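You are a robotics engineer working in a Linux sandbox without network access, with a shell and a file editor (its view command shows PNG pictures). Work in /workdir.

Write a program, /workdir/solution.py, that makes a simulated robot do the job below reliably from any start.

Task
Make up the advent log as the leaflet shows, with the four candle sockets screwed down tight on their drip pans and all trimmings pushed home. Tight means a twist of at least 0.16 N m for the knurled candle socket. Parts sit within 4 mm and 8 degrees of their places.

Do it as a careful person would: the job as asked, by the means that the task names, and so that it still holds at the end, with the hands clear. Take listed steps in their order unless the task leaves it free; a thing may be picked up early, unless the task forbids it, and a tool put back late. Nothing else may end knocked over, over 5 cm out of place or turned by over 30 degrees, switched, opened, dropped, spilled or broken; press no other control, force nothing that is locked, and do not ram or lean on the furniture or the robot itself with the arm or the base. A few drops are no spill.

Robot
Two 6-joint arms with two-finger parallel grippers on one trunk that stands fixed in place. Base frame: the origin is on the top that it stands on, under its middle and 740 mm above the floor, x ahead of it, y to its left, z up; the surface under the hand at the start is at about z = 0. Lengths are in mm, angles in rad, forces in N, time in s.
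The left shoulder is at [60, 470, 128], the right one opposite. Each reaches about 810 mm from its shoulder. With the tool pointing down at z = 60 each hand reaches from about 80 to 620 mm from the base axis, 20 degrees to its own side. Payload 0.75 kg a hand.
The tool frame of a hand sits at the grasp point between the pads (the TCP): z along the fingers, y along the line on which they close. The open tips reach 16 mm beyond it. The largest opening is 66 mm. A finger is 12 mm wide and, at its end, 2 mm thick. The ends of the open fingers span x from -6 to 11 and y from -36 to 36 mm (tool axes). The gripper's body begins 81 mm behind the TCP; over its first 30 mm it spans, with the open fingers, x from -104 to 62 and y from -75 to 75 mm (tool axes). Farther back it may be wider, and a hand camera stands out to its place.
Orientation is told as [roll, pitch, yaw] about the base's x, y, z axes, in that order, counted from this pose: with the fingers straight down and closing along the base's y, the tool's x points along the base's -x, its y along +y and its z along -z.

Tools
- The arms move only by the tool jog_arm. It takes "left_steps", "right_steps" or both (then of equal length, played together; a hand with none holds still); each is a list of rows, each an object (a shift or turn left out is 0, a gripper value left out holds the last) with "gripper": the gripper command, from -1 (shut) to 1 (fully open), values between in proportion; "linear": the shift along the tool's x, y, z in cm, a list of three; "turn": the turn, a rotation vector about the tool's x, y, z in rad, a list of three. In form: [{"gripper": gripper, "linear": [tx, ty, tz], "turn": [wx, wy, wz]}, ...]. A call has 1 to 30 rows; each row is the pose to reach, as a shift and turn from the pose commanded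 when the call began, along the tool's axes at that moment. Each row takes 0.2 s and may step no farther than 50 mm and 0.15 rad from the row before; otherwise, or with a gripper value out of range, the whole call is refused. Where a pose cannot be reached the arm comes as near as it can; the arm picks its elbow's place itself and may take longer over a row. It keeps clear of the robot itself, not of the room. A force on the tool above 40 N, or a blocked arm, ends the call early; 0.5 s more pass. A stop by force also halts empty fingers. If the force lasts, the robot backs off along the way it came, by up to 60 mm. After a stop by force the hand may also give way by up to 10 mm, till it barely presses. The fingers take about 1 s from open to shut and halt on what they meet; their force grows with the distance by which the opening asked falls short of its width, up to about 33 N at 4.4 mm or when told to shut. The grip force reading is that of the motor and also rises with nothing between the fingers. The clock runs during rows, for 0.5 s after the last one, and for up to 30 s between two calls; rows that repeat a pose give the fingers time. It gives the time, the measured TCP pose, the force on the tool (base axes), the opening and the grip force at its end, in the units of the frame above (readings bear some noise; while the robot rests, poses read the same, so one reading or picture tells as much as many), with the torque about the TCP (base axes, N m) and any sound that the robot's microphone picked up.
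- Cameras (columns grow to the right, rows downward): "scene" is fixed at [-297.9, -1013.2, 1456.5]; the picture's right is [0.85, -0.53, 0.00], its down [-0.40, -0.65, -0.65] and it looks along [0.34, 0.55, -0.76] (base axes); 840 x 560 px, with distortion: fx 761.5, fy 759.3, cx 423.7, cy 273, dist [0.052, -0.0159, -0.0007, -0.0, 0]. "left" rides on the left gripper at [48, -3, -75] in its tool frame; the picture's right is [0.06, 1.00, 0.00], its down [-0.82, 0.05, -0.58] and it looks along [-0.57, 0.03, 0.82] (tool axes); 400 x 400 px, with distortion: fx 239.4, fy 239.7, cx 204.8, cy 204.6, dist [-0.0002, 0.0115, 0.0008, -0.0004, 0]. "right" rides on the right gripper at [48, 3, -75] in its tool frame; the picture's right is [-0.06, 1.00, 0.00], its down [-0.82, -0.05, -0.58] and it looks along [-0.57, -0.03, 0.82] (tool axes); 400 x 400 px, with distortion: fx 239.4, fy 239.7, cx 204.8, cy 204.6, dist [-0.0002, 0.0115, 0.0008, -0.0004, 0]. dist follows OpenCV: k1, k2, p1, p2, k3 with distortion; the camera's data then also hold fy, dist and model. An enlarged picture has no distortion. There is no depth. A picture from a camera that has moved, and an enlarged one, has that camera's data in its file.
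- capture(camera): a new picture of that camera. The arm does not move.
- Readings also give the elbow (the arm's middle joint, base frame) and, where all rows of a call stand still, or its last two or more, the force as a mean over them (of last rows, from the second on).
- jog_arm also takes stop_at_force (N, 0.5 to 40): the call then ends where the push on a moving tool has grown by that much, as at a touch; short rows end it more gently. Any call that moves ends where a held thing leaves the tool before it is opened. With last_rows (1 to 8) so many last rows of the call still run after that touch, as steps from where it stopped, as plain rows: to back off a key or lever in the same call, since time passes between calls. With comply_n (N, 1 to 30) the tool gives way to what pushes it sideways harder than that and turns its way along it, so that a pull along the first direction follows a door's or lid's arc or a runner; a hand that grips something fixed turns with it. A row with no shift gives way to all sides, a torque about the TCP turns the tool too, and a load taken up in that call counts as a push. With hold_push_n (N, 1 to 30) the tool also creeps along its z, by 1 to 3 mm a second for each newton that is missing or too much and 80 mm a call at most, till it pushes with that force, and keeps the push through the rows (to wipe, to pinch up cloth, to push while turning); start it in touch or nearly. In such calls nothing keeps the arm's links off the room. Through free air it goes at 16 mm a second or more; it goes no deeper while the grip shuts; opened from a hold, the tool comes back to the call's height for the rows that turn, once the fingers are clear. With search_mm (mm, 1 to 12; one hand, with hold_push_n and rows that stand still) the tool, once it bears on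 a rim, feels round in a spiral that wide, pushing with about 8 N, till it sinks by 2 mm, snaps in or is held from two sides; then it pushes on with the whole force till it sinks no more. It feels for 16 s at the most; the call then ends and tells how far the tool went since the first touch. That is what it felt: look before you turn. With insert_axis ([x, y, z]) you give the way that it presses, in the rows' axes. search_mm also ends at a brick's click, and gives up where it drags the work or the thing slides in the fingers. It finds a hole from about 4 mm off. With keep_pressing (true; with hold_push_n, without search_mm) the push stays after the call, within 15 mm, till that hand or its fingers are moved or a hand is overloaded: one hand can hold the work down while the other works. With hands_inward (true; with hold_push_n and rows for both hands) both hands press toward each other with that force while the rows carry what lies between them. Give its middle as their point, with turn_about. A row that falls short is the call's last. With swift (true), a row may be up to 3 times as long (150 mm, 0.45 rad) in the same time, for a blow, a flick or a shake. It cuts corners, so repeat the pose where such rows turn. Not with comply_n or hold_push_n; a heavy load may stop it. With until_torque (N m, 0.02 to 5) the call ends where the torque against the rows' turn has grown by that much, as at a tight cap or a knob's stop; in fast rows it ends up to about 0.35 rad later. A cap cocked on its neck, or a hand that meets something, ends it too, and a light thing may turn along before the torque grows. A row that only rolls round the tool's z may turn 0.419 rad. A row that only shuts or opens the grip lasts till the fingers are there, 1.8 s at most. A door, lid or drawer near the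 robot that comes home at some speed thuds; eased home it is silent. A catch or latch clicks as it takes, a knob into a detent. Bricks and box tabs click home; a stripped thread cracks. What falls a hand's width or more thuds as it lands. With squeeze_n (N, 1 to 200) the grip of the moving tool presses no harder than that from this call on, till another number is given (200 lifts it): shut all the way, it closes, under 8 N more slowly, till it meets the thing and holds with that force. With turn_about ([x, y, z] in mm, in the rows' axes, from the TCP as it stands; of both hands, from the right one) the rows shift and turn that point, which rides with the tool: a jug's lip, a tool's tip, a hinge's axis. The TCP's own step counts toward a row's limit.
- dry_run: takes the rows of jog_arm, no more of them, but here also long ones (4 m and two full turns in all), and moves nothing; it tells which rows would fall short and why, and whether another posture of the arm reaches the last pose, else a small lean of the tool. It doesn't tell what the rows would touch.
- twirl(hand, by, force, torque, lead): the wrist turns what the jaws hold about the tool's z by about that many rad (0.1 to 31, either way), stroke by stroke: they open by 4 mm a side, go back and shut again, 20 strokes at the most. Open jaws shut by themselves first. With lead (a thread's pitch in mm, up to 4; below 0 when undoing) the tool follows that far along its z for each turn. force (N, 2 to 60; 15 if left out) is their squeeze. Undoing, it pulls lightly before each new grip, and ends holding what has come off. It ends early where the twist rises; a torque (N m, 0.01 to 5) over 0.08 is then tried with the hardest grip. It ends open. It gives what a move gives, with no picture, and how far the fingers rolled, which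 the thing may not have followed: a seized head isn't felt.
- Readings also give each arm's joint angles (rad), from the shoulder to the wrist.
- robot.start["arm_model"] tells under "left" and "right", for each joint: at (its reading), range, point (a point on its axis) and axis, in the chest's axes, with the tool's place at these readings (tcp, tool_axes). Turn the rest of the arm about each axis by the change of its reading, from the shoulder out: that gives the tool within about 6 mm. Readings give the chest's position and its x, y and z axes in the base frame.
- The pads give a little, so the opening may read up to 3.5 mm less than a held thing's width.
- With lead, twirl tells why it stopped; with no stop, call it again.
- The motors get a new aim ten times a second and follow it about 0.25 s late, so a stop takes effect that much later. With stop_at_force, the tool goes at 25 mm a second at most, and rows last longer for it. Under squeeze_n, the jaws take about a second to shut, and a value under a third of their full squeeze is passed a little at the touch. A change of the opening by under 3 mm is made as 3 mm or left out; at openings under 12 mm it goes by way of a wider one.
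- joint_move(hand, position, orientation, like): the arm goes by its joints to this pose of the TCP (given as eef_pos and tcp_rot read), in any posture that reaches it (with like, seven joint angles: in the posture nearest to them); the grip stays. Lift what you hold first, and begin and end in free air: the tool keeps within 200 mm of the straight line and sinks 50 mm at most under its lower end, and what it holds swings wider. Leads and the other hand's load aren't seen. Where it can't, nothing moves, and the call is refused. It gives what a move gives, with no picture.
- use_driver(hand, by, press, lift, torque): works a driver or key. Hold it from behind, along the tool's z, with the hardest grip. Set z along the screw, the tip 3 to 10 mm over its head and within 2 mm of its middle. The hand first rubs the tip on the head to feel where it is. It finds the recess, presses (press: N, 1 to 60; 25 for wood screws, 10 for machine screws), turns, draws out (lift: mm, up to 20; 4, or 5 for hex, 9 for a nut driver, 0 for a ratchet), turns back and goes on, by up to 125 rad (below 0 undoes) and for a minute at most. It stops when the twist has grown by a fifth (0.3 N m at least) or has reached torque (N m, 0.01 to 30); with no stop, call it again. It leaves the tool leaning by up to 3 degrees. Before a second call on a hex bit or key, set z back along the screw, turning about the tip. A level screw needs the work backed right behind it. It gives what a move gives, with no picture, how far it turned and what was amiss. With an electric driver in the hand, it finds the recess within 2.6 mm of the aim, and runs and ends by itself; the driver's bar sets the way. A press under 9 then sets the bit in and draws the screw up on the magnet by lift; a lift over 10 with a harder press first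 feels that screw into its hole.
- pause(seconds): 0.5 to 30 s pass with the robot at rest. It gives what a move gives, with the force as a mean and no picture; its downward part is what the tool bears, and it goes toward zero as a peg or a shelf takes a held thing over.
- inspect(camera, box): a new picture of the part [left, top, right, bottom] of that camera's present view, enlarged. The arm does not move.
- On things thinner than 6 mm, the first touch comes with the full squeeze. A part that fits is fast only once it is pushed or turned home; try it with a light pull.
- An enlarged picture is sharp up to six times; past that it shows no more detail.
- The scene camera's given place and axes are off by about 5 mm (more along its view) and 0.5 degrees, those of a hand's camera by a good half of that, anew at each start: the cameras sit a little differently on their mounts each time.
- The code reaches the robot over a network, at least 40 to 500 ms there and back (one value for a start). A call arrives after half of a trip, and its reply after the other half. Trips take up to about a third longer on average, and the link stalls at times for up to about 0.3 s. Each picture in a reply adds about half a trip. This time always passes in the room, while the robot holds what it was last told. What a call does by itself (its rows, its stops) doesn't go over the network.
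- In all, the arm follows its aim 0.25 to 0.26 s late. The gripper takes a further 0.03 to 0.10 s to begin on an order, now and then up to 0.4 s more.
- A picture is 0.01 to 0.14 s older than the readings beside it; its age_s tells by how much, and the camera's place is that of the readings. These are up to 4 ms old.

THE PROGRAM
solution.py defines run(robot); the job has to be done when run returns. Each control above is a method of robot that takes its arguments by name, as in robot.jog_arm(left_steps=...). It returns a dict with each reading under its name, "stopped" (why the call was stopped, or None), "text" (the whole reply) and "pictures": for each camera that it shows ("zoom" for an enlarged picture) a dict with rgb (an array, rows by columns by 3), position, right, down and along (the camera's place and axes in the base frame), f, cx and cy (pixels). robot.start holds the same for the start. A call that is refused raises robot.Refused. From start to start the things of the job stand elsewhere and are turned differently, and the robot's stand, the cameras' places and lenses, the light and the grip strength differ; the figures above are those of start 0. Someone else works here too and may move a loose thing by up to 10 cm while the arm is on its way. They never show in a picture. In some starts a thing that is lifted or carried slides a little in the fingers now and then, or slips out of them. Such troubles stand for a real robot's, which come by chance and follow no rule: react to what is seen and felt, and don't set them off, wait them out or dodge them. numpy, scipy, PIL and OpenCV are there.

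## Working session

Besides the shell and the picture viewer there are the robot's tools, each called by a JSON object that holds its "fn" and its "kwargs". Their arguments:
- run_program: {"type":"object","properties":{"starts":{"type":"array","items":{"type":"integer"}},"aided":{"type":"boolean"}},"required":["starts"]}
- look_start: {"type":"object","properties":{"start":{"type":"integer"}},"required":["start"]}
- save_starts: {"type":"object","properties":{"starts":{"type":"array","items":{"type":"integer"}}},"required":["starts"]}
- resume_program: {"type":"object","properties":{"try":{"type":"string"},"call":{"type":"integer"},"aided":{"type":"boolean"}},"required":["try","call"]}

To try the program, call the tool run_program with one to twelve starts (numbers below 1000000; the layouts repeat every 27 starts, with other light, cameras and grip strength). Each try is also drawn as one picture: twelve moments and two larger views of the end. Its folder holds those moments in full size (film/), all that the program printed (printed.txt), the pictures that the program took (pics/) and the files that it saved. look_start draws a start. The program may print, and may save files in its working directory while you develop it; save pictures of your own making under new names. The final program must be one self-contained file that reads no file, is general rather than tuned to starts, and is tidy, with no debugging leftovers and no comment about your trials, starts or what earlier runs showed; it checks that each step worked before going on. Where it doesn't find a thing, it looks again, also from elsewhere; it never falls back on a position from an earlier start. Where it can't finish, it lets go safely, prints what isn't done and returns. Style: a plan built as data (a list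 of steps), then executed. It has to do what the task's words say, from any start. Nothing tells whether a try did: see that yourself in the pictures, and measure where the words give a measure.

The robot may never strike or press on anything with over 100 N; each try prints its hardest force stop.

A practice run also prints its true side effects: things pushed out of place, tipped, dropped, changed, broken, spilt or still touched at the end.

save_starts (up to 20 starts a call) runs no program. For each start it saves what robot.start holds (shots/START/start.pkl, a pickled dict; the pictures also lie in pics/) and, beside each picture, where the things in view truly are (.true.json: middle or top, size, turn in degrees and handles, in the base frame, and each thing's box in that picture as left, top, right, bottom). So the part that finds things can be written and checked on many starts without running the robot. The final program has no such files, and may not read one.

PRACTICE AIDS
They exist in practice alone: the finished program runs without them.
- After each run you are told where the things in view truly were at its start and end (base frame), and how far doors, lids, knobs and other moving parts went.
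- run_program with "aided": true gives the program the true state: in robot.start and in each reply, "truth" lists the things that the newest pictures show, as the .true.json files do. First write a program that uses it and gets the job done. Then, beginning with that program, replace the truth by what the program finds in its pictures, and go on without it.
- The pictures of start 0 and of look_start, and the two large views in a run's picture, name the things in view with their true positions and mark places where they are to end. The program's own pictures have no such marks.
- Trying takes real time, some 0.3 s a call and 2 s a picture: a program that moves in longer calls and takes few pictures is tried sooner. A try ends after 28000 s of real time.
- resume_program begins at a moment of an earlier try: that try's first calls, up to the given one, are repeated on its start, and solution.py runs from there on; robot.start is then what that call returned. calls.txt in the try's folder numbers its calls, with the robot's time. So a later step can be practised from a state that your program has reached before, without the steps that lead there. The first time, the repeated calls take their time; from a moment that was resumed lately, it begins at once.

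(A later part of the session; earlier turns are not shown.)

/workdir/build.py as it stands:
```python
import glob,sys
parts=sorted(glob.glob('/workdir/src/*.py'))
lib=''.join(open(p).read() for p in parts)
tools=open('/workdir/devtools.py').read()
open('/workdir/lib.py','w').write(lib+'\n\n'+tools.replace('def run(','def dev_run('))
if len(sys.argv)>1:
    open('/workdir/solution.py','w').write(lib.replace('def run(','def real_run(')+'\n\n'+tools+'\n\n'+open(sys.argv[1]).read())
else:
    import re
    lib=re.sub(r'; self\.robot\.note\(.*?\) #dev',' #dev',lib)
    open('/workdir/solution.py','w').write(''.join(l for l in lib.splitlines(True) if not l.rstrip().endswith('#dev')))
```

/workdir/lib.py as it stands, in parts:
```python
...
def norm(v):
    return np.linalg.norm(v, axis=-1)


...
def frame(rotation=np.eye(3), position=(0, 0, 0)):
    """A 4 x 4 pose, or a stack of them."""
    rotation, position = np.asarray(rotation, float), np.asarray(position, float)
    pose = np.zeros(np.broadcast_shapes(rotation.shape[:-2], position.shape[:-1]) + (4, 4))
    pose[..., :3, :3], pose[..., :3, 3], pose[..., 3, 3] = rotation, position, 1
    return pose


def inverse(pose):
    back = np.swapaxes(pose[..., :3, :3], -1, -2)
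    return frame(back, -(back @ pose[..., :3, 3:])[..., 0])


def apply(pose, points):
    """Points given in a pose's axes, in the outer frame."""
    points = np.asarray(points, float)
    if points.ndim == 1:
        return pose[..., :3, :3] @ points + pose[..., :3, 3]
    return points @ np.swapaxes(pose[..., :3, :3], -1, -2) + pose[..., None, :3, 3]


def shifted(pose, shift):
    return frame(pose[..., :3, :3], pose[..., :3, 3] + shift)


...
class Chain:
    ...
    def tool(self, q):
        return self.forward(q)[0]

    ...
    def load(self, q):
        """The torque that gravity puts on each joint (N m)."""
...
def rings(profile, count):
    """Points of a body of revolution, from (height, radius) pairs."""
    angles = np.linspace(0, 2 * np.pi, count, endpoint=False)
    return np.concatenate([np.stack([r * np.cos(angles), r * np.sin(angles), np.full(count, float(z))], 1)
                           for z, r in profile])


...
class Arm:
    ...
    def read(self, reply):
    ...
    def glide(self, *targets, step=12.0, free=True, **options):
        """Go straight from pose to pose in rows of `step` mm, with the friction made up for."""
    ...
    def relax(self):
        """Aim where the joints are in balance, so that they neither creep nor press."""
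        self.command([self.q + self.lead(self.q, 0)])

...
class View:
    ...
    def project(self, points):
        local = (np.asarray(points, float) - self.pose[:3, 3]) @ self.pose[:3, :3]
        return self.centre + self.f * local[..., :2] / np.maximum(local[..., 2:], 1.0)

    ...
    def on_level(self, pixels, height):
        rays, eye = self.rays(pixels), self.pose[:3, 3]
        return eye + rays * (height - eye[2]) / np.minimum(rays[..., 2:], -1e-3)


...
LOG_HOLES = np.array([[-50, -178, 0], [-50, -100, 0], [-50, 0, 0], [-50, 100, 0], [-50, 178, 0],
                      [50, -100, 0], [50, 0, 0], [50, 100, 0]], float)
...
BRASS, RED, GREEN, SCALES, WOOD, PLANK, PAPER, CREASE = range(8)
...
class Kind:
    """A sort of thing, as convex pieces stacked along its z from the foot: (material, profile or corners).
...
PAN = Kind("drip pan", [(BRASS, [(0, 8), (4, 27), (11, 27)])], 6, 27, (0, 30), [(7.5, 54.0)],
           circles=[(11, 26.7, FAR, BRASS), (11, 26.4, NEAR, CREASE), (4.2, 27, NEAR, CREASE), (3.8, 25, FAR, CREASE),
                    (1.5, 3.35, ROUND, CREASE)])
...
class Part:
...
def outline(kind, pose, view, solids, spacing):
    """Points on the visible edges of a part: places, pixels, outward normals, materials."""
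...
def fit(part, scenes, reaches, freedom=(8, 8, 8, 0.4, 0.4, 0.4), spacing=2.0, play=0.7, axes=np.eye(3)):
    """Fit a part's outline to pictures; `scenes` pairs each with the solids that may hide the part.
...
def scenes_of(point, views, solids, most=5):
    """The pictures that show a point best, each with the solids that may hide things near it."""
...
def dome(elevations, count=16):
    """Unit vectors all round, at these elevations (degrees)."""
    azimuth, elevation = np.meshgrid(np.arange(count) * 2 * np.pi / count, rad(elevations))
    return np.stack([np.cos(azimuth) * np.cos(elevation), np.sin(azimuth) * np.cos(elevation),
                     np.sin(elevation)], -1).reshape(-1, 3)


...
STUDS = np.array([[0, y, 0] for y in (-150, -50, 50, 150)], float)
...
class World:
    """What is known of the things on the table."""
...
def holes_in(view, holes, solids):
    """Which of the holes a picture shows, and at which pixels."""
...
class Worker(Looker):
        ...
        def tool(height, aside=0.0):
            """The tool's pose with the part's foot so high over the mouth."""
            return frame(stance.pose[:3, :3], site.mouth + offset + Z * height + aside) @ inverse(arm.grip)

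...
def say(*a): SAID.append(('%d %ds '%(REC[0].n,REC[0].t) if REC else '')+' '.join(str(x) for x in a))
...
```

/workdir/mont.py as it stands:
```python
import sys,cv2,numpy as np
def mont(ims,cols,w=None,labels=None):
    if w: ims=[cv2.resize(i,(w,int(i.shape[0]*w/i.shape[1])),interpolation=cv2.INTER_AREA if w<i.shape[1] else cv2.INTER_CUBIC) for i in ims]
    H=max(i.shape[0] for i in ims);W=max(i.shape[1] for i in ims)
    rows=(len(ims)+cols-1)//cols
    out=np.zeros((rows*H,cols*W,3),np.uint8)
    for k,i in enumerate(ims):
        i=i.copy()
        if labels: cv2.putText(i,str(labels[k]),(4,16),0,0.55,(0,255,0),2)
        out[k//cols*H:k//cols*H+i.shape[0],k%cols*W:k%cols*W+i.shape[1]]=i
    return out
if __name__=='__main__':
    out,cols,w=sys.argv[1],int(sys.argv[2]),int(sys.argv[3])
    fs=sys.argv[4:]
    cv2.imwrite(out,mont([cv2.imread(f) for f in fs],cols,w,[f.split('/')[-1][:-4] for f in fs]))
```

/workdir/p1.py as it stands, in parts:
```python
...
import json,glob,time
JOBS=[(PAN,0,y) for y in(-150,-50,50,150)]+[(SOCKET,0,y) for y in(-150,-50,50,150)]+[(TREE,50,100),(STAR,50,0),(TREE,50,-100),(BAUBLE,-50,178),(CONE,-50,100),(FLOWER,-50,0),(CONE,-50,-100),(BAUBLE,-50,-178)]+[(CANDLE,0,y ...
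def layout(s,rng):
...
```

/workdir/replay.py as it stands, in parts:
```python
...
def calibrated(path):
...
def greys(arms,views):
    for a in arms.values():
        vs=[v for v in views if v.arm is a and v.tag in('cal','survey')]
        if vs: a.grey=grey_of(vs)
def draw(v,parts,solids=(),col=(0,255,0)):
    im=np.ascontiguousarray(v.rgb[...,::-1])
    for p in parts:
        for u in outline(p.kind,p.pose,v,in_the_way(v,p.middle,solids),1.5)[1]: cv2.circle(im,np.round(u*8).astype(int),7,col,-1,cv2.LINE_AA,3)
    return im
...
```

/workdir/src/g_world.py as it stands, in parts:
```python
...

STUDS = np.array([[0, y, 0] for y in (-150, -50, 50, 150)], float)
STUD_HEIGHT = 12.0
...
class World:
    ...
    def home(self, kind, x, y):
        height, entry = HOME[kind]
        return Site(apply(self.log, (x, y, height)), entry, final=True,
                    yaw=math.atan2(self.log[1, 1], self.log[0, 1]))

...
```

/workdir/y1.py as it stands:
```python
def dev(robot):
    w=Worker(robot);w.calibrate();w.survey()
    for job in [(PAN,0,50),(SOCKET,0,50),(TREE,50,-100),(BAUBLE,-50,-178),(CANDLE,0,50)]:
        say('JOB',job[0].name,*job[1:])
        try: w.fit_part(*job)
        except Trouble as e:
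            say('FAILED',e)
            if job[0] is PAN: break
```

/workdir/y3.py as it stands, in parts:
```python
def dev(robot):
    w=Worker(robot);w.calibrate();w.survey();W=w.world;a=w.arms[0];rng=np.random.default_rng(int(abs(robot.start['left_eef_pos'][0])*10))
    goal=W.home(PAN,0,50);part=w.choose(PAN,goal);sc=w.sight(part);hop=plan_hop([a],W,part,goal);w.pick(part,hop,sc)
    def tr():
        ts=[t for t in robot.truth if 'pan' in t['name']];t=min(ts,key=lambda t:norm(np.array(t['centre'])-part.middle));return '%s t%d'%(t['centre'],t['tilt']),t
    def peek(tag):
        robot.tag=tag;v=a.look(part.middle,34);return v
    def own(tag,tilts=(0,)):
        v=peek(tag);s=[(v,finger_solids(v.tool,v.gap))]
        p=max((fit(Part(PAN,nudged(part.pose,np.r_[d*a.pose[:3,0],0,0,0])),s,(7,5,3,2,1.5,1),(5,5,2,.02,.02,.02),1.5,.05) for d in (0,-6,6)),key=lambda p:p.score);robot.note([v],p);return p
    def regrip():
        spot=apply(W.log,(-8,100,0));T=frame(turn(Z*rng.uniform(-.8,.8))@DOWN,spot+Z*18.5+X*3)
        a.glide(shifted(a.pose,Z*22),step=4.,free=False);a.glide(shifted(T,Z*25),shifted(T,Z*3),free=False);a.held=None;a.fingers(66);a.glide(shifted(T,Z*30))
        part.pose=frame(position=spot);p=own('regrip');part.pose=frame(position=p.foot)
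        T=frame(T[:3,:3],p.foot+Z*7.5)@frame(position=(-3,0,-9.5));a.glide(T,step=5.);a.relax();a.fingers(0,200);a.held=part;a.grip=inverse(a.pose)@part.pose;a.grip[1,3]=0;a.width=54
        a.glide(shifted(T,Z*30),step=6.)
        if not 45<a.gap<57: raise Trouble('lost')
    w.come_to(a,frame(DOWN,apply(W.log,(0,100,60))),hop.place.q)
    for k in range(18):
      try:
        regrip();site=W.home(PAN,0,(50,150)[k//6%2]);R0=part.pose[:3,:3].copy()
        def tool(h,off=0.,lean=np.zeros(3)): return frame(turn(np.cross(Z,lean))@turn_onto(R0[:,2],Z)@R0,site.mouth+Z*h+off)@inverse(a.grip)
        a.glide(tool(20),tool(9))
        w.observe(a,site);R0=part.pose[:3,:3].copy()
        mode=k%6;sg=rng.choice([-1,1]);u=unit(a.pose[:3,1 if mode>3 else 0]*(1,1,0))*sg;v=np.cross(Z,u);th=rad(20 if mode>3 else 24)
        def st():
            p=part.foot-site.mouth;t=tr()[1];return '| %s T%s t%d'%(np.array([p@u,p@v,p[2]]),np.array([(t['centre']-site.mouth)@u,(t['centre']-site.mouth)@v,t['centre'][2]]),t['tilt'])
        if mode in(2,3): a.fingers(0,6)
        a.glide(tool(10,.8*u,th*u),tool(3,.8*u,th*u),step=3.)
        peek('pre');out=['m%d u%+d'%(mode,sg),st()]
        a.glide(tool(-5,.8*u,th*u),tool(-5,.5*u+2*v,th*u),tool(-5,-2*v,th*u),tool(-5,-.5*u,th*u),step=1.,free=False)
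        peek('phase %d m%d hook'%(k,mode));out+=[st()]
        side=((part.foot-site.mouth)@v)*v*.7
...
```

{"fn": "run_program", "kwargs": {"starts": [0,13], "aided": true}}

```text
start 0: the program ran to its end; ended at 613 s after 337 calls; force stops 0; side effects: none; picture: runs/016_start0/film.png
truly, at the start (base frame, mm): brass drip pan middle [262.0, 289.0, 24.0], turned -90.0 degrees; red advent candle middle [262.0, 413.0, 56.0], turned -90.0 degrees; brass drip pan middle [436.0, 289.0, 24.0], turned 145.0 degrees; red advent candle middle [330.0, 413.0, 56.0], turned -90.0 degrees; brass drip pan middle [190.0, 285.0, 6.0], turned 167.0 degrees; red advent candle middle [398.0, 413.0, 56.0], turned -90.0 degrees; brass drip pan middle [550.0, 419.0, 6.0], turned 27.0 degrees; red advent candle middle [466.0, 413.0, 56.0], turned -90.0 degrees; mini fir tree middle [519.0, -251.0, 14.0], turned -26.0 degrees; mini fir tree middle [700.0, -202.0, 14.0], turned 65.0 degrees; gold star pick middle [581.0, -388.0, 7.0], turned -132.0 degrees; pine cone pick middle [330.0, -275.0, 40.0], turned -90.0 degrees; pine cone pick middle [398.0, -355.0, 40.0], turned -90.0 degrees; pink bauble pick middle [244.0, -8.0, 11.0], turned -9.0 degrees; pink bauble pick middle [419.0, -219.0, 11.0], turned -104.0 degrees; poinsettia pick middle [205.0, -366.0, 25.0], turned -99.0 degrees
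truly, at the end (base frame, mm): brass drip pan middle [262.0, 289.0, 24.0], turned -90.0 degrees; red advent candle middle [262.0, 413.0, 56.0], turned -90.0 degrees; brass drip pan middle [362.0, 106.0, 42.0], turned 177.0 degrees; red advent candle middle [330.0, 413.0, 56.0], turned -90.0 degrees; red advent candle middle [398.0, 413.0, 56.0], turned -90.0 degrees; brass drip pan middle [550.0, 419.0, 6.0], turned 27.0 degrees; mini fir tree middle [519.0, -251.0, 14.0], turned -26.0 degrees; mini fir tree middle [700.0, -202.0, 14.0], turned 65.0 degrees; gold star pick middle [581.0, -388.0, 7.0], turned -132.0 degrees; pine cone pick middle [330.0, -275.0, 40.0], turned -90.0 degrees; pine cone pick middle [398.0, -355.0, 40.0], turned -90.0 degrees; pink bauble pick middle [244.0, -8.0, 11.0], turned -9.0 degrees; pink bauble pick middle [419.0, -219.0, 11.0], turned -104.0 degrees; poinsettia pick middle [205.0, -366.0, 25.0], turned -99.0 degrees; knurled candle socket middle [192.0, 401.0, 14.0], turned -137.0 degrees; knurled candle socket middle [427.0, 363.0, 32.0], turned 114.0 degrees
real 479 s, cpu 47

start 13: the program ran to its end; ended at 649 s after 381 calls; force stops 0; side effects: none; picture: runs/016_start13/film.png
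truly, at the start (base frame, mm): brass drip pan middle [252.0, 284.0, 24.0], turned -88.0 degrees; red advent candle middle [248.0, 408.0, 56.0], turned -88.0 degrees; brass drip pan middle [351.0, 274.0, 24.0], turned 40.0 degrees; red advent candle middle [316.0, 410.0, 56.0], turned -88.0 degrees; brass drip pan middle [206.0, 169.0, 6.0], turned -37.0 degrees; red advent candle middle [384.0, 412.0, 56.0], turned -88.0 degrees; brass drip pan middle [455.0, 290.0, 24.0], turned -88.0 degrees; red advent candle middle [452.0, 414.0, 56.0], turned -88.0 degrees; mini fir tree middle [445.0, -338.0, 54.0], turned -89.0 degrees; mini fir tree middle [376.0, -259.0, 54.0], turned -89.0 degrees; gold star pick middle [444.0, -258.0, 52.0], turned -89.0 degrees; pine cone pick middle [308.0, -260.0, 40.0], turned -89.0 degrees; pine cone pick middle [544.0, -378.0, 34.0], turned -87.0 degrees; pink bauble pick middle [251.0, -200.0, 11.0], turned 142.0 degrees; pink bauble pick middle [584.0, -297.0, 11.0], turned 128.0 degrees; poinsettia pick middle [241.0, -340.0, 31.0], turned -89.0 degrees
truly, at the end (base frame, mm): brass drip pan middle [252.0, 284.0, 24.0], turned -88.0 degrees; red advent candle middle [248.0, 408.0, 56.0], turned -88.0 degrees; brass drip pan middle [351.0, 274.0, 24.0], turned 40.0 degrees; red advent candle middle [316.0, 410.0, 56.0], turned -88.0 degrees; brass drip pan middle [357.0, 37.0, 42.0], turned 145.0 degrees; red advent candle middle [384.0, 412.0, 56.0], turned -88.0 degrees; brass drip pan middle [455.0, 290.0, 24.0], turned -88.0 degrees; red advent candle middle [452.0, 414.0, 56.0], turned -88.0 degrees; mini fir tree middle [445.0, -338.0, 54.0], turned -89.0 degrees; mini fir tree middle [376.0, -259.0, 54.0], turned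 -89.0 degrees; gold star pick middle [444.0, -258.0, 52.0], turned -89.0 degrees; pine cone pick middle [308.0, -260.0, 40.0], turned -89.0 degrees; pine cone pick middle [544.0, -378.0, 34.0], turned -87.0 degrees; pink bauble pick middle [251.0, -200.0, 11.0], turned 142.0 degrees; pink bauble pick middle [584.0, -297.0, 11.0], turned 128.0 degrees; poinsettia pick middle [241.0, -340.0, 31.0], turned -89.0 degrees
real 580 s, cpu 51
```

```bash
cd /workdir && cat > tl.sh <<'E'
for d in runs/$1_start*; do echo $d; grep -h TRIAL $d/log.txt | sed 's/  */ /g; s/\[ /[/g; s/\.0,/,/g; s/\.0\]/]/g; s/ \]/]/g' | cut -d' ' -f1,4- ; done
E
sh tl.sh 016
```

```text
runs/016_start0
135 0 m0 u+1 | [2.2 0.5 -0.9] T[4.6 0.4 52.] t24 | [-0.2 0.8 -1.2] T[2.6 1.4 52.] t24 | [-2.3 1.8 -0.1] T[-1. 1.2 53.] t8 | [-3.4 1. -0.1] T[-2.4 1.4 53.] t1 --
160 1 m1 u+1 | [-0.2 0.7 2.8] T[1.9 0.5 55.] t24 | [0.2 1.1 -1.6] T[2.8 1. 51.] t24 | [-3.6 3.6 0.3] T[-3. 3.6 53.] t8 | [-3.6 1.5 0.4] T[-3. 1.3 53.] t1 --
186 2 m2 u+1 | [0.4 0.4 4.7] T[2.9 -0.7 58.] t24 | [1.2 0.8 4.4] T[4. 0.2 57.] t24 | [1.2 -1.7 3.7] T[3.8 -1.8 56.] t23 | [4.3 0.7 3.7] T[7. -0. 56.] t23 --
196 3 lost
206 4 lost
216 5 lost
226 6 lost
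236 7 lost
246 8 lost
256 9 lost
266 10 lost
276 11 lost
286 12 lost
296 13 lost
306 14 lost
316 15 lost
326 16 lost
336 17 lost
runs/016_start13
133 0 m0 u+1 | [0.7 -1.7 7.] T[-0.5 -4.5 60.] t24 | [1.4 -4. 5.1] T[-0.3 -5.9 58.] t24 | [1.2 -5.4 3.] T[-0.2 -7.3 56.] t24 | [1.2 -6.1 2.4] T[-0.8 -8.1 56.] t24 --
156 1 m1 u-1 | [-1.8 1.4 -3.5] T[5.5 4.2 53.] t2 | [-0.5 0.5 -4.2] T[7.4 3.5 53.] t3 | [-2.5 2.6 -6.7] T[1.8 5.6 52.] t19 | [-3.9 0.1 -8.3] T[-0.2 3.2 50.] t26 --
175 2 the left arm cannot reach there
185 3 lost
195 4 lost
212 5 the left arm cannot reach there
222 6 lost
247 7 m1 u-1 | [0.8 2. 3.7] T[2.5 6.3 56.] t22 | [0.7 1.3 -8.9] T[4.8 6. 49.] t9 | [-5.2 0.8 -6.8] T[-3.4 5. 52.] t26 | [-2.1 0.1 -7.] T[-2.1 4.4 52.] t31 --
272 8 m2 u+1 | [2.4 -1.2 0.1] T[1. -3.6 53.] t23 | [1.9 -0.1 -6.7] T[2.2 -2. 50.] t25 | [-3. -0.1 -5.6] T[-2.8 -2. 52.] t29 | [-1.6 1.3 -8.] T[-0.8 -1. 51.] t28 --
296 9 m3 u+1 | [1.6 -2. 0.3] T[0.8 -3.6 53.] t24 | [1.8 0.2 -6.] T[3.5 -2. 50.] t24 | [-5.5 1.1 -4.6] T[-3.6 -1.2 53.] t26 | [-3.3 0.7 -9.4] T[-0.2 -0.2 51.] t28 --
320 10 m4 u-1 | [-0.1 -0.1 2.4] T[-0.6 1.5 55.] t20 | [1.5 -1.7 -0.8] T[1.2 0.5 53.] t20 | [-0.3 -3.2 -4.4] T[-2. -1.1 52.] t17 | [-0.1 -3.1 -7.4] T[-2. -1.1 51.] t27 --
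344 11 m5 u+1 | [2.2 0.8 1.3] T[8.7 1.5 54.] t20 | [2.3 -5. -2.4] T[8.1 -3.5 51.] t20 | [2. -5.4 -6.6] T[7.2 -4. 47.] t7 | [1.8 -4.9 -8.5] T[5.8 -3.6 46.] t5 OK
371 12 m0 u+1 | [2.3 -1.6 3.2] T[1.1 -4.8 56.] t10 | [1. 3.6 15.7] T[-0.4 0.9 69.] t11 | [2.8 4.5 23.5] T[-1.3 1.2 77.] t7 | [-0.7 4.3 19.6] T[-5.4 1.3 73.] t13 --
376 13 the left arm refused jog_arm: row 1 steps farther than a row can; nothing moved
377 14 the left arm cannot reach there
378 15 the left arm cannot reach there
379 16 the left arm cannot reach there
380 17 the left arm cannot reach there
```

```bash
cd /workdir && cat > t.py <<'E'
import pickle,sys,numpy as np,cv2,re
from mont import mont
I=[];L=[]
for s,pat in ((0,'phase [01] '),(13,'phase (8|9|11) ')):
  start,log=pickle.load(open('runs/016_start%d/rec.pkl'%s,'rb'))
  for name,k,r,tag,n in log:
    if name=='inspect' and re.match(pat,tag):
        I.append(r['pictures']['zoom']['rgb'][110:270,120:280,::-1]);L.append('%d %s'%(s,tag))
print(len(I));cv2.imwrite('v/a.png',mont(I,6,260,L))
E
python3 t.py
```

```text
15
```

View /workdir/v/a.png

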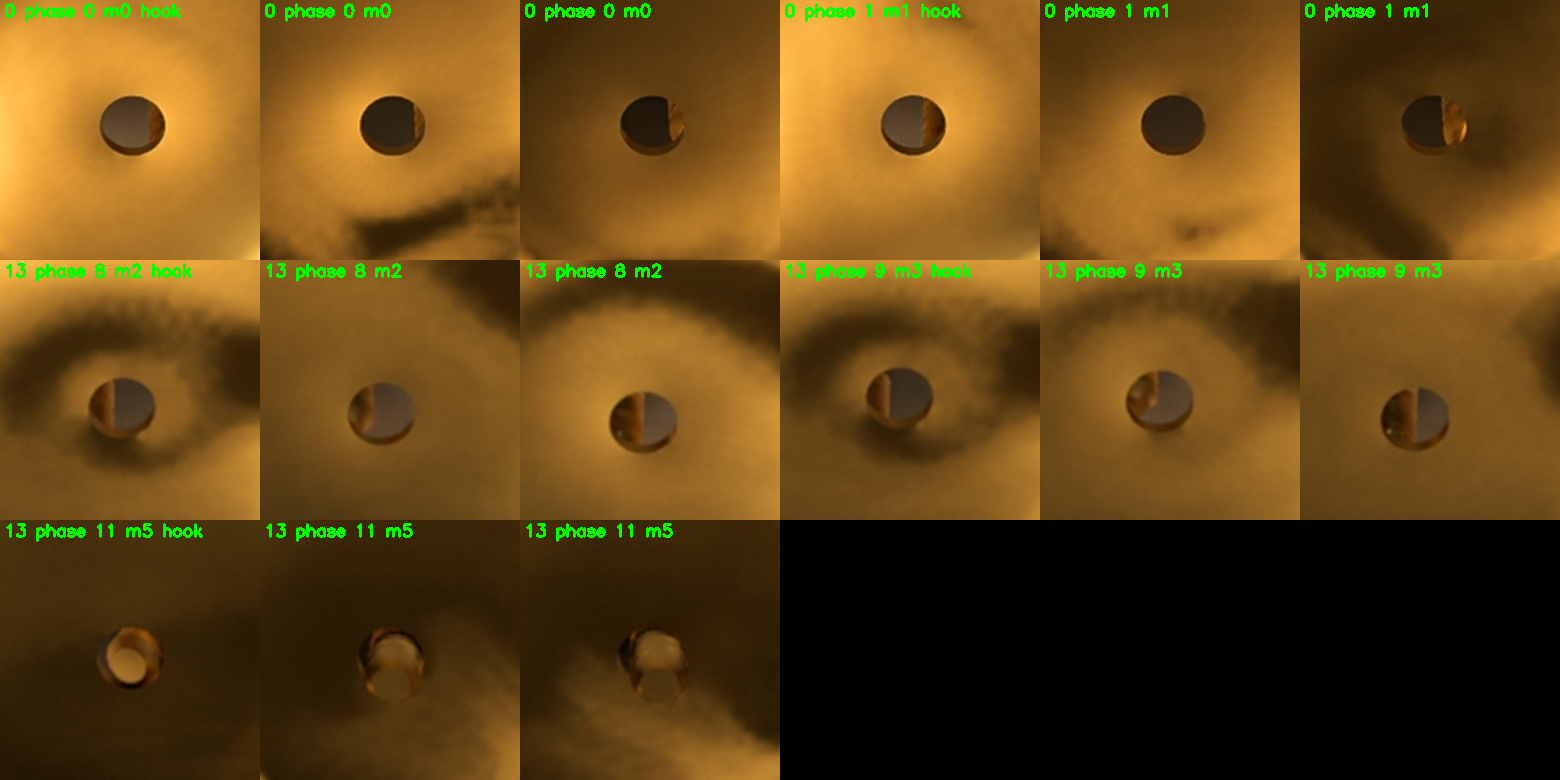

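```bash
cd /workdir && cat > t.py <<'E'
from replay import *
import re
I=[];Lb=[]
start,log,arms,views,c=calibrated('runs/016_start0');greys(arms,views)
print(c.log[:3,3]);W=World(c.log)
for v in [v for v in views if re.match('phase 0|pre|observe|regrip',v.tag)][:8]:
    im=np.ascontiguousarray(v.rgb[...,::-1])
    P=np.concatenate([apply(c.log,rings([(0,3),(12,3)],12)+s) for s in STUDS]+[apply(c.log,rings([(0,3.2)],12)+s) for s in LOG_HOLES])
    for u in v.project(P): cv2.circle(im,np.round(u*8).astype(int),7,(0,255,0),-1,cv2.LINE_AA,3)
    I.append(im);Lb.append('%d %s'%(v.n,v.tag));print(v.n,v.tag,v.tool[:3,0],v.tool[:3,3])
cv2.imwrite('v/a.png',mont(I,4,400,Lb))
E
python3 t.py; grep -A12 'lifted' runs/016_start0/log.txt | cut -c1-200 | head -12
```

```text
[378.01   9.56  36.2 ]
114 regrip [-0.8  0.6 -0. ] [373.6  109.35  83.77]
123 observe drip pan [-0.88  0.29 -0.38] [250.18   0.87 175.93]
127 observe drip pan [0.51 0.41 0.75] [ 441.53 -114.86  217.37]
129 pre [-0.73  0.55 -0.4 ] [373.28  62.56  63.85]
131 phase 0 m0 hook [-0.73  0.54 -0.41] [374.33  60.31  63.38]
133 phase 0 m0 [-0.79  0.6  -0.14] [379.68  55.89  65.05]
135 phase 0 m0 [-0.8   0.6  -0.02] [382.92  54.06  65.24]
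141 regrip [-0.89  0.45 -0.01] [374.82 108.74  84.25]
106 192s   lifted [-0.1 -0.  25.6] gap 51.4 F [-0.2  1.6 -6. ]
127 227s    reg [0. 0.] 0.00 [[[-0.0, 0.0], [0.0, -0.1]], [[-0.3, 0.2], [0.8, -0.0]]]
127 227s   observe drip pan [376.3  58.6  62.3] t1 q0.43 foot change [ 0.2 -0.1 -0.4] axis change 0.9 at [-1.7 -1.   8.1]
135 245s TRIAL 0 m0 u+1 | [ 2.2  0.5 -0.9] T[ 4.6  0.4 52. ] t24 | [-0.2  0.8 -1.2] T[ 2.6  1.4 52. ] t24 | [-2.3  1.8 -0.1] T[-1.   1.2 53. ] t8 | [-3.4  1.  -0.1] T[-2.4  1.4 53. ] t1 --
152 271s    reg [0. 0.] 0.00 [[[-0.3, 0.2], [0.7, 0.0], [0.6, 0.1]], [[-0.0, -0.3], [0.1, -0.2]]]
152 271s   observe drip pan [377.5  60.8  64.6] t1 q0.43 foot change [-0.  -0.3  0.1] axis change 1.2 at [-0.5  1.2 10.4]
160 289s TRIAL 1 m1 u+1 | [-0.2  0.7  2.8] T[ 1.9  0.5 55. ] t24 | [ 0.2  1.1 -1.6] T[ 2.8  1.  51. ] t24 | [-3.6  3.6  0.3] T[-3.   3.6 53. ] t8 | [-3.6  1.5  0.4] T[-3.   1.3 53. ] t1 --
177 318s    reg [0. 0.] 0.00 [[[-0.1, 0.1], [0.1, 0.3], [0.2, 0.5], [-0.3, -0.0]], [[1.1, -1.5], [0.8, -0.8]]]
177 318s   observe drip pan [376.8  59.3  64.7] t0 q0.45 foot change [-0.6 -0.6  0.7] axis change 0.2 at [-1.1 -0.3 10.6]
186 333s TRIAL 2 m2 u+1 | [0.4 0.4 4.7] T[ 2.9 -0.7 58. ] t24 | [1.2 0.8 4.4] T[ 4.   0.2 57. ] t24 | [ 1.2 -1.7  3.7] T[ 3.8 -1.8 56. ] t23 | [4.3 0.7 3.7] T[ 7. -0. 56.] t23 --
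196 350s TRIAL 3 lost
206 367s TRIAL 4 lost
```

View /workdir/v/a.png

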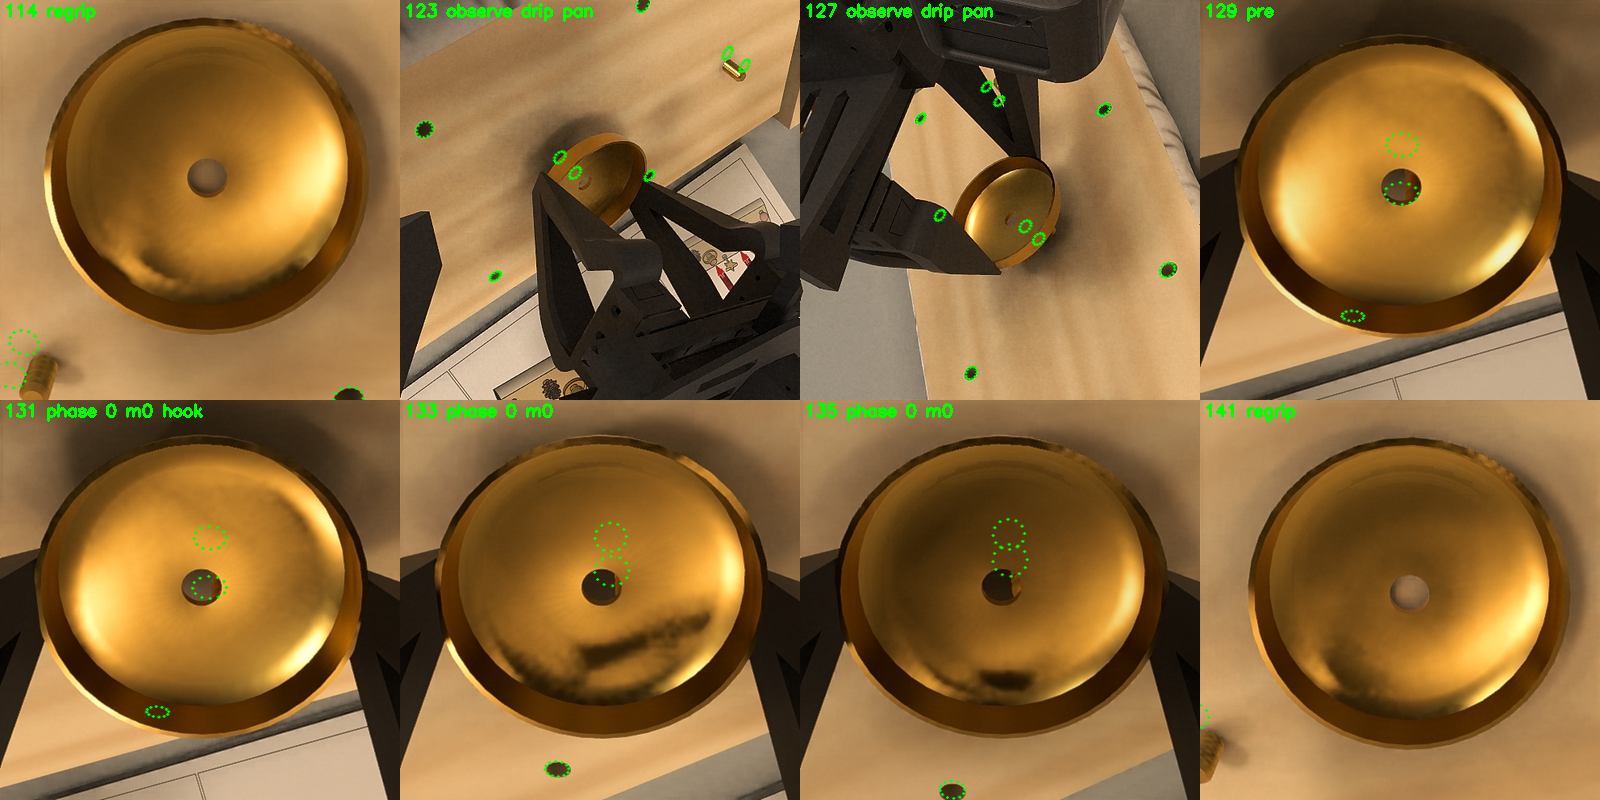

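```bash
cd /workdir && cat > t.py <<'E'
from replay import *
STUD=Kind('stud',[(BRASS,[(0,3),(11,3),(12,2)])],6,3)
I=[]
for run in ('016_start0','016_start13','015_start9','009_start10','009_start19','009_start20','009_start23','009_start25'):
    start,log,arms,views,c=calibrated('runs/'+run);greys(arms,views);V=[v for v in views if v.tag in('cal','survey')];out=[]
    for s in STUDS:
        p=apply(c.log,s);sc=scenes_of(p+Z*6,V,[],14)
        P=max((fit(Part(STUD,frame(position=p+d)),sc,(5,4,3,2,1.5),(6,6,.01,1e-4,1e-4,1e-4),1.,.4) for d in np.r_[[np.zeros(3)],4*dome([0],4)]),key=lambda p:p.score)
        out.append('%s q%.2f'%(apply(inverse(c.log),P.foot)[:2].round(1),P.quality))
        if run=='016_start0':
            for v,_ in sc[:3]:
                u=v.project(P.middle).astype(int);I.append(cv2.getRectSubPix(draw(v,[]),(40,40),tuple(u.astype(float))))
                I[-1]=cv2.resize(I[-1],(200,200),interpolation=cv2.INTER_CUBIC)
                for q in outline(STUD,P.pose,v,[],1.)[1]: cv2.circle(I[-1],((q-u+20)*5).astype(int),1,(0,255,0),-1)
    print(run,*out)
cv2.imwrite('v/a.png',mont(I,6,200,['']*len(I)))
E
python3 t.py
```

```text
016_start0 [   6.9 -149.8] q0.53 [  6.6 -50. ] q0.44 [ 6.7 49.9] q0.38 [  6.7 149.6] q0.38
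016_start13 [   6.7 -149.7] q0.34 [  6.7 -49.8] q0.22 [ 6.4 49.4] q0.13 [  6.2 149. ] q0.10
015_start9 [   6.6 -149.8] q0.27 [  7.  -49.7] q0.16 [ 6.8 49.4] q0.07 [  6.  148.8] q-0.03
009_start10 [   6.8 -149.7] q0.46 [  6.7 -50. ] q0.38 [ 6.7 49.9] q0.34 [  6.6 149.5] q0.28
009_start19 [   6.6 -149.7] q0.24 [  6.5 -49.7] q0.24 [ 6.8 49.9] q0.26 [  6.7 149.7] q0.31
009_start20 [   6.7 -149.9] q0.49 [  6.7 -49.9] q0.45 [ 6.5 49.9] q0.36 [  6.6 149.6] q0.34
009_start23 [   6.2 -149. ] q0.09 [  6.6 -50. ] q0.14 [ 6.7 49.9] q0.17 [  6.5 149.4] q0.14
009_start25 [   6.9 -149.8] q0.48 [  6.6 -50. ] q0.40 [ 6.6 49.7] q0.26 [  6.5 149.5] q0.27
```

View /workdir/v/a.png

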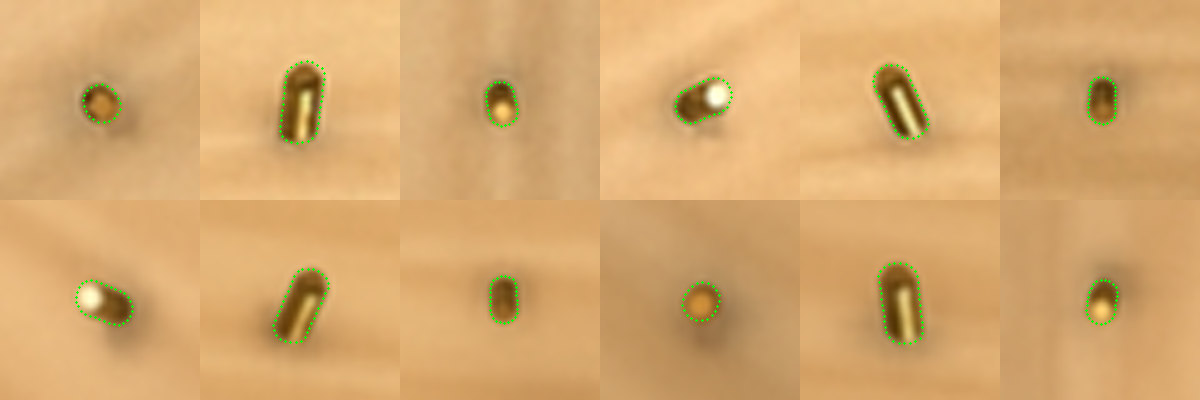

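```bash
cd /workdir && cat > t.py <<'E'
from replay import *
R={}
for run in ('016_start0','016_start13','015_start9','009_start10','009_start19','009_start20','009_start23','009_start25'):
    start,log,arms,views,c=calibrated('runs/'+run);H=apply(c.log,LOG_HOLES)
    for v in views:
        if v.tag in('cal','survey'):
            h,d=holes_in(v,H,[])
            if len(h)>3:
                e=v.on_level(d,h[:,2:])-h
                for a,b in zip(h,e): R.setdefault(norm(H-a).argmin(),[]).append(b[:2])
for i in sorted(R): print(LOG_HOLES[i],np.median(R[i],0),len(R[i]))
E
python3 t.py
sed -i 's/STUDS = np.array(\[\[0, y, 0\] for y in/STUDS = np.array([[6.7, y, 0] for y in/' src/g_world.py
sed -i 's/(PAN,0,y)/(PAN,6.7,y)/; s/(SOCKET,0,y)/(SOCKET,6.7,y)/; s/(CANDLE,0,y)/(CANDLE,6.7,y)/' p1.py
sed -i 's/(PAN,0,50)/(PAN,6.7,50)/; s/(SOCKET,0,50)/(SOCKET,6.7,50)/; s/(CANDLE,0,50)/(CANDLE,6.7,50)/' y1.py
python3 - <<'E'
s=open('y3.py').read()
a=s.index("        mode=k%6")
s=s[:a].replace("W.home(PAN,0,(50,150)[k//6%2])","W.home(PAN,6.7,(50,150)[k//6%2])").replace("range(18)","range(16)").replace("rng.uniform(-.8,.8)","rng.uniform(-.6,.2)").replace("(-8,100,0)","(0,100,0)").replace("for d in (0,-6,6))","for d in (0,-6,6,-12,12))").replace("a.glide(shifted(a.pose,Z*22),step=4.,free=False)","a.glide(shifted(a.pose,Z*28),step=3.,free=False)")+'''        mode=k%2;e=dome([0],7)[k%7]*(0,0,1,1,2,2,3,1.5)[k//2%8];D=dome([0],8)
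        def st(): t=tr()[1];return '| %s z%d t%d F%.0f'%(part.foot-site.mouth,t['centre'][2],t['tilt'],a.force[2])
        a.glide(tool(12,e),tool(3,e),step=3.);peek('pre');out=['m%d'%mode,st()]
        if mode: a.glide(tool(-3,e),*[tool(-3-i/6,e+D[i%8]*min(2.5,1+i/4)) for i in range(16)],tool(-6,e),step=1.2,free=False)
        else: a.glide(tool(-6,e),step=1.2,free=False)
        peek('phase %d m%d'%(k,mode));out+=[st()]
        a.glide(tool(-11,(part.foot-site.mouth)*(1,1,0)),step=1.5,free=False);peek('phase %d m%d'%(k,mode));out+=[st()]
        say('TRIAL',k,*out,'OK' if tr()[1]['centre'][2]<49.5 and tr()[1]['tilt']<15 else '--')
        a.relax()
      except Trouble as e: say('TRIAL',k,e);return
'''
open('y4.py','w').write(s)
E
python3 build.py y4.py
```

```text
[ -50. -178.    0.] [-0.19  0.16] 93
[ -50. -100.    0.] [-0.25  0.02] 123
[-50.   0.   0.] [-0.29 -0.03] 139
[-50. 100.   0.] [-0.3  -0.01] 120
[-50. 178.   0.] [-0.14 -0.08] 93
[  50. -100.    0.] [0.43 0.18] 124
[50.  0.  0.] [ 0.41 -0.02] 141
[ 50. 100.   0.] [ 0.42 -0.15] 122
```

{"fn": "run_program", "kwargs": {"starts": [0,13], "aided": true}}

```text
start 0: the program ran to its end; ended at 698 s after 396 calls; force stops 1, the hardest at 40 N; side effects: ad dish is still touched; picture: runs/017_start0/film.png
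truly, at the start (base frame, mm): brass drip pan middle [262.0, 289.0, 24.0], turned -90.0 degrees; red advent candle middle [262.0, 413.0, 56.0], turned -90.0 degrees; brass drip pan middle [436.0, 289.0, 24.0], turned 145.0 degrees; red advent candle middle [330.0, 413.0, 56.0], turned -90.0 degrees; brass drip pan middle [190.0, 285.0, 6.0], turned 167.0 degrees; red advent candle middle [398.0, 413.0, 56.0], turned -90.0 degrees; brass drip pan middle [550.0, 419.0, 6.0], turned 27.0 degrees; red advent candle middle [466.0, 413.0, 56.0], turned -90.0 degrees; mini fir tree middle [519.0, -251.0, 14.0], turned -26.0 degrees; mini fir tree middle [700.0, -202.0, 14.0], turned 65.0 degrees; gold star pick middle [581.0, -388.0, 7.0], turned -132.0 degrees; pine cone pick middle [330.0, -275.0, 40.0], turned -90.0 degrees; pine cone pick middle [398.0, -355.0, 40.0], turned -90.0 degrees; pink bauble pick middle [244.0, -8.0, 11.0], turned -9.0 degrees; pink bauble pick middle [419.0, -219.0, 11.0], turned -104.0 degrees; poinsettia pick middle [205.0, -366.0, 25.0], turned -99.0 degrees
truly, at the end (base frame, mm): brass drip pan middle [262.0, 289.0, 24.0], turned -90.0 degrees; red advent candle middle [262.0, 413.0, 56.0], turned -90.0 degrees; brass drip pan middle [383.0, 159.0, 62.0], turned 156.0 degrees; red advent candle middle [330.0, 413.0, 56.0], turned -90.0 degrees; brass drip pan middle [190.0, 285.0, 6.0], turned 167.0 degrees; red advent candle middle [398.0, 413.0, 56.0], turned -90.0 degrees; red advent candle middle [466.0, 413.0, 56.0], turned -90.0 degrees; mini fir tree middle [519.0, -251.0, 14.0], turned -26.0 degrees; mini fir tree middle [700.0, -202.0, 14.0], turned 65.0 degrees; gold star pick middle [581.0, -388.0, 7.0], turned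 -132.0 degrees; pine cone pick middle [330.0, -275.0, 40.0], turned -90.0 degrees; pine cone pick middle [398.0, -355.0, 40.0], turned -90.0 degrees; pink bauble pick middle [244.0, -8.0, 11.0], turned -9.0 degrees; poinsettia pick middle [205.0, -366.0, 25.0], turned -99.0 degrees; knurled candle socket middle [192.0, 401.0, 14.0], turned -137.0 degrees; knurled candle socket middle [427.0, 363.0, 32.0], turned 134.0 degrees
real 595 s, cpu 52

start 13: the program ran to its end; ended at 835 s after 498 calls; force stops 0; side effects: ad dish is still touched; picture: runs/017_start13/film.png
truly, at the start (base frame, mm): brass drip pan middle [252.0, 284.0, 24.0], turned -88.0 degrees; red advent candle middle [248.0, 408.0, 56.0], turned -88.0 degrees; brass drip pan middle [351.0, 274.0, 24.0], turned 40.0 degrees; red advent candle middle [316.0, 410.0, 56.0], turned -88.0 degrees; brass drip pan middle [206.0, 169.0, 6.0], turned -37.0 degrees; red advent candle middle [384.0, 412.0, 56.0], turned -88.0 degrees; brass drip pan middle [455.0, 290.0, 24.0], turned -88.0 degrees; red advent candle middle [452.0, 414.0, 56.0], turned -88.0 degrees; mini fir tree middle [445.0, -338.0, 54.0], turned -89.0 degrees; mini fir tree middle [376.0, -259.0, 54.0], turned -89.0 degrees; gold star pick middle [444.0, -258.0, 52.0], turned -89.0 degrees; pine cone pick middle [308.0, -260.0, 40.0], turned -89.0 degrees; pine cone pick middle [544.0, -378.0, 34.0], turned -87.0 degrees; pink bauble pick middle [251.0, -200.0, 11.0], turned 142.0 degrees; pink bauble pick middle [584.0, -297.0, 11.0], turned 128.0 degrees; poinsettia pick middle [241.0, -340.0, 31.0], turned -89.0 degrees
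truly, at the end (base frame, mm): brass drip pan middle [252.0, 284.0, 24.0], turned -88.0 degrees; brass drip pan middle [351.0, 274.0, 24.0], turned 40.0 degrees; red advent candle middle [316.0, 410.0, 56.0], turned -88.0 degrees; brass drip pan middle [385.0, 60.0, 42.0], turned 20.0 degrees; red advent candle middle [384.0, 412.0, 56.0], turned -88.0 degrees; brass drip pan middle [455.0, 290.0, 24.0], turned -88.0 degrees; red advent candle middle [452.0, 414.0, 56.0], turned -88.0 degrees; mini fir tree middle [445.0, -338.0, 54.0], turned -89.0 degrees; mini fir tree middle [376.0, -259.0, 54.0], turned -89.0 degrees; gold star pick middle [444.0, -258.0, 52.0], turned -89.0 degrees; pine cone pick middle [308.0, -260.0, 40.0], turned -89.0 degrees; pine cone pick middle [544.0, -378.0, 34.0], turned -87.0 degrees; pink bauble pick middle [251.0, -200.0, 11.0], turned 142.0 degrees; pink bauble pick middle [584.0, -297.0, 11.0], turned 128.0 degrees; poinsettia pick middle [241.0, -340.0, 31.0], turned -89.0 degrees; knurled candle socket middle [223.0, 455.0, 18.0], turned 76.0 degrees
real 690 s, cpu 55
```

```bash
cd /workdir && sh tl.sh 017
```

```text
runs/017_start0
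132 0 m0 | [-0.3 0.4 2.7] z56 t1 F3 | [0.2 -0.6 -4.9] z48 t1 F4 | [0. -0.5 -9.9] z43 t1 F3 OK
159 1 m1 | [1.1 0.1 3.8] z57 t1 F5 | [0.4 -0.8 -5.8] z47 t1 F0 | [0.7 -0.7 -10.7] z42 t0 F3 OK
182 2 m0 | [0.3 -0.8 2.2] z56 t1 F4 | [0.4 -0. -5.5] z48 t1 F4 | [0.4 -0. -12.] z42 t0 F9 OK
206 3 m1 | [-0.5 -0.2 3.1] z56 t1 F3 | [0.4 -0.4 -7.4] z46 t1 F-3 | [0.7 -0.6 -6.3] z47 t1 F1 OK
232 4 m0 | [-0.9 -0.5 2.9] z56 t1 F3 | [-0.9 -0.8 -6.8] z46 t1 F3 | [-1. -0.5 -11.5] z42 t1 F4 OK
258 5 m1 | [-0.8 -1.1 1.7] z55 t1 F4 | [-0.1 -1. -6.9] z47 t1 F-1 | [0.5 -0.5 -10.4] z43 t1 F4 OK
282 6 m0 | [-0.3 -0.8 2.5] z56 t1 F3 | [0.7 -0.3 -6.1] z47 t1 F3 | [0.5 -0.4 -10.6] z43 t1 F2 OK
307 7 m1 | [1.6 -0.1 3.5] z58 t0 F5 | [1.2 0.1 -6.1] z48 t1 F-1 | [1.2 -0. -11.] z43 t1 F4 OK
332 8 m0 | [0.2 2.1 2.5] z56 t1 F4 | [0.3 0.9 -6.9] z47 t1 F3 | [0.5 0.6 -11.1] z43 t1 F3 OK
358 9 m1 | [-0.6 1.8 2.2] z55 t1 F2 | [0.2 0.9 -4.7] z49 t1 F-3 | [-0.2 0.5 -11.1] z42 t1 F2 OK
383 10 m0 | [-1.9 0.8 2.2] z55 t1 F4 | [-1.1 0.2 -5.7] z48 t1 F5 | [-0.9 -0.5 -11.] z42 t1 F4 OK
396 11 the right arm was stopped (right hand): the force on the tool passed its limit at 40 N (the readings are from after the stop); the commanded pose is now the measured one
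runs/017_start13
131 0 m0 | [-0. 0.8 -3.3] z50 t1 F2 | [-0.1 0.6 -6.1] z48 t1 F2 | [-0.4 0.3 -11.1] z42 t1 F3 OK
154 1 m1 | [1.2 0.8 4.2] z58 t0 F3 | [0.1 0.4 -6.6] z48 t0 F-2 | [0.2 0.4 -11.2] z42 t0 F2 OK
180 2 m0 | [-0.2 -0.2 5.] z58 t1 F4 | [-0.1 -0.7 -4.9] z48 t0 F4 | [-0.1 -0.2 -10.7] z42 t1 F2 OK
204 3 m1 | [-1.3 0.6 2.5] z55 t1 F4 | [0. -0.3 -5.4] z48 t1 F-2 | [-0.3 0.8 -9.7] z43 t1 F3 OK
226 4 m0 | [-0.4 0.5 2.1] z55 t1 F3 | [-0.8 -0.1 -7.] z46 t1 F4 | [-0.7 -0.3 -11.8] z42 t1 F8 OK
252 5 m1 | [-1.5 -1.8 3.] z56 t1 F2 | [0.3 -0.3 -7.7] z46 t1 F-1 | [0.8 -0.6 -8.4] z45 t1 F1 OK
275 6 m0 | [-0.4 -0.2 3.6] z57 t0 F2 | [0. -0.5 -6.9] z46 t0 F3 | [0.4 -0.8 -11.6] z42 t0 F4 OK
300 7 m1 | [1.2 -0.5 2.3] z55 t1 F3 | [0.9 -0.9 -5.3] z48 t5 F0 | [1.1 -1. -10.] z43 t5 F6 OK
327 8 m0 | [1.5 2.1 4.] z57 t1 F3 | [3.6 0.6 -0.6] z53 t7 F12 | [2.2 -0.1 -10.9] z45 t9 F4 OK
352 9 m1 | [-0.2 0.7 3.3] z57 t0 F3 | [-0.5 0.3 -7.2] z46 t6 F-2 | [-0.6 0.8 -11.1] z42 t2 F5 OK
375 10 m0 | [-2.4 0.6 2.2] z56 t1 F4 | [-3.1 -0.8 -0.5] z53 t2 F11 | [-1.2 -2.1 -2.7] z53 t2 F14 --
398 11 m1 | [-3.1 -1.3 2.5] z56 t1 F4 | [-0.6 -0.3 -6.9] z47 t3 F-2 | [-0.1 -0.3 -11.3] z42 t2 F4 OK
421 12 m0 | [-0.6 -3.1 3.3] z56 t1 F3 | [-0.8 -3.8 -3.4] z53 t1 F10 | [0.5 -4.7 -3.7] z53 t2 F10 --
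446 13 m1 | [2. -2.4 2.8] z56 t0 F3 | [3.8 -3.1 -0.1] z54 t0 F2 | [7.2 -3.5 -2.6] z53 t15 F10 --
471 14 m0 | [1. -0.6 2.8] z56 t1 F3 | [1.6 -1.3 0.2] z54 t0 F17 | [2.6 -2. 0.1] z54 t0 F16 --
497 15 m1 | [1.5 -1.1 4.7] z58 t0 F4 | [0.2 0.3 -6.8] z46 t0 F-1 | [0. 0.2 -11.5] z42 t0 F11 OK
```

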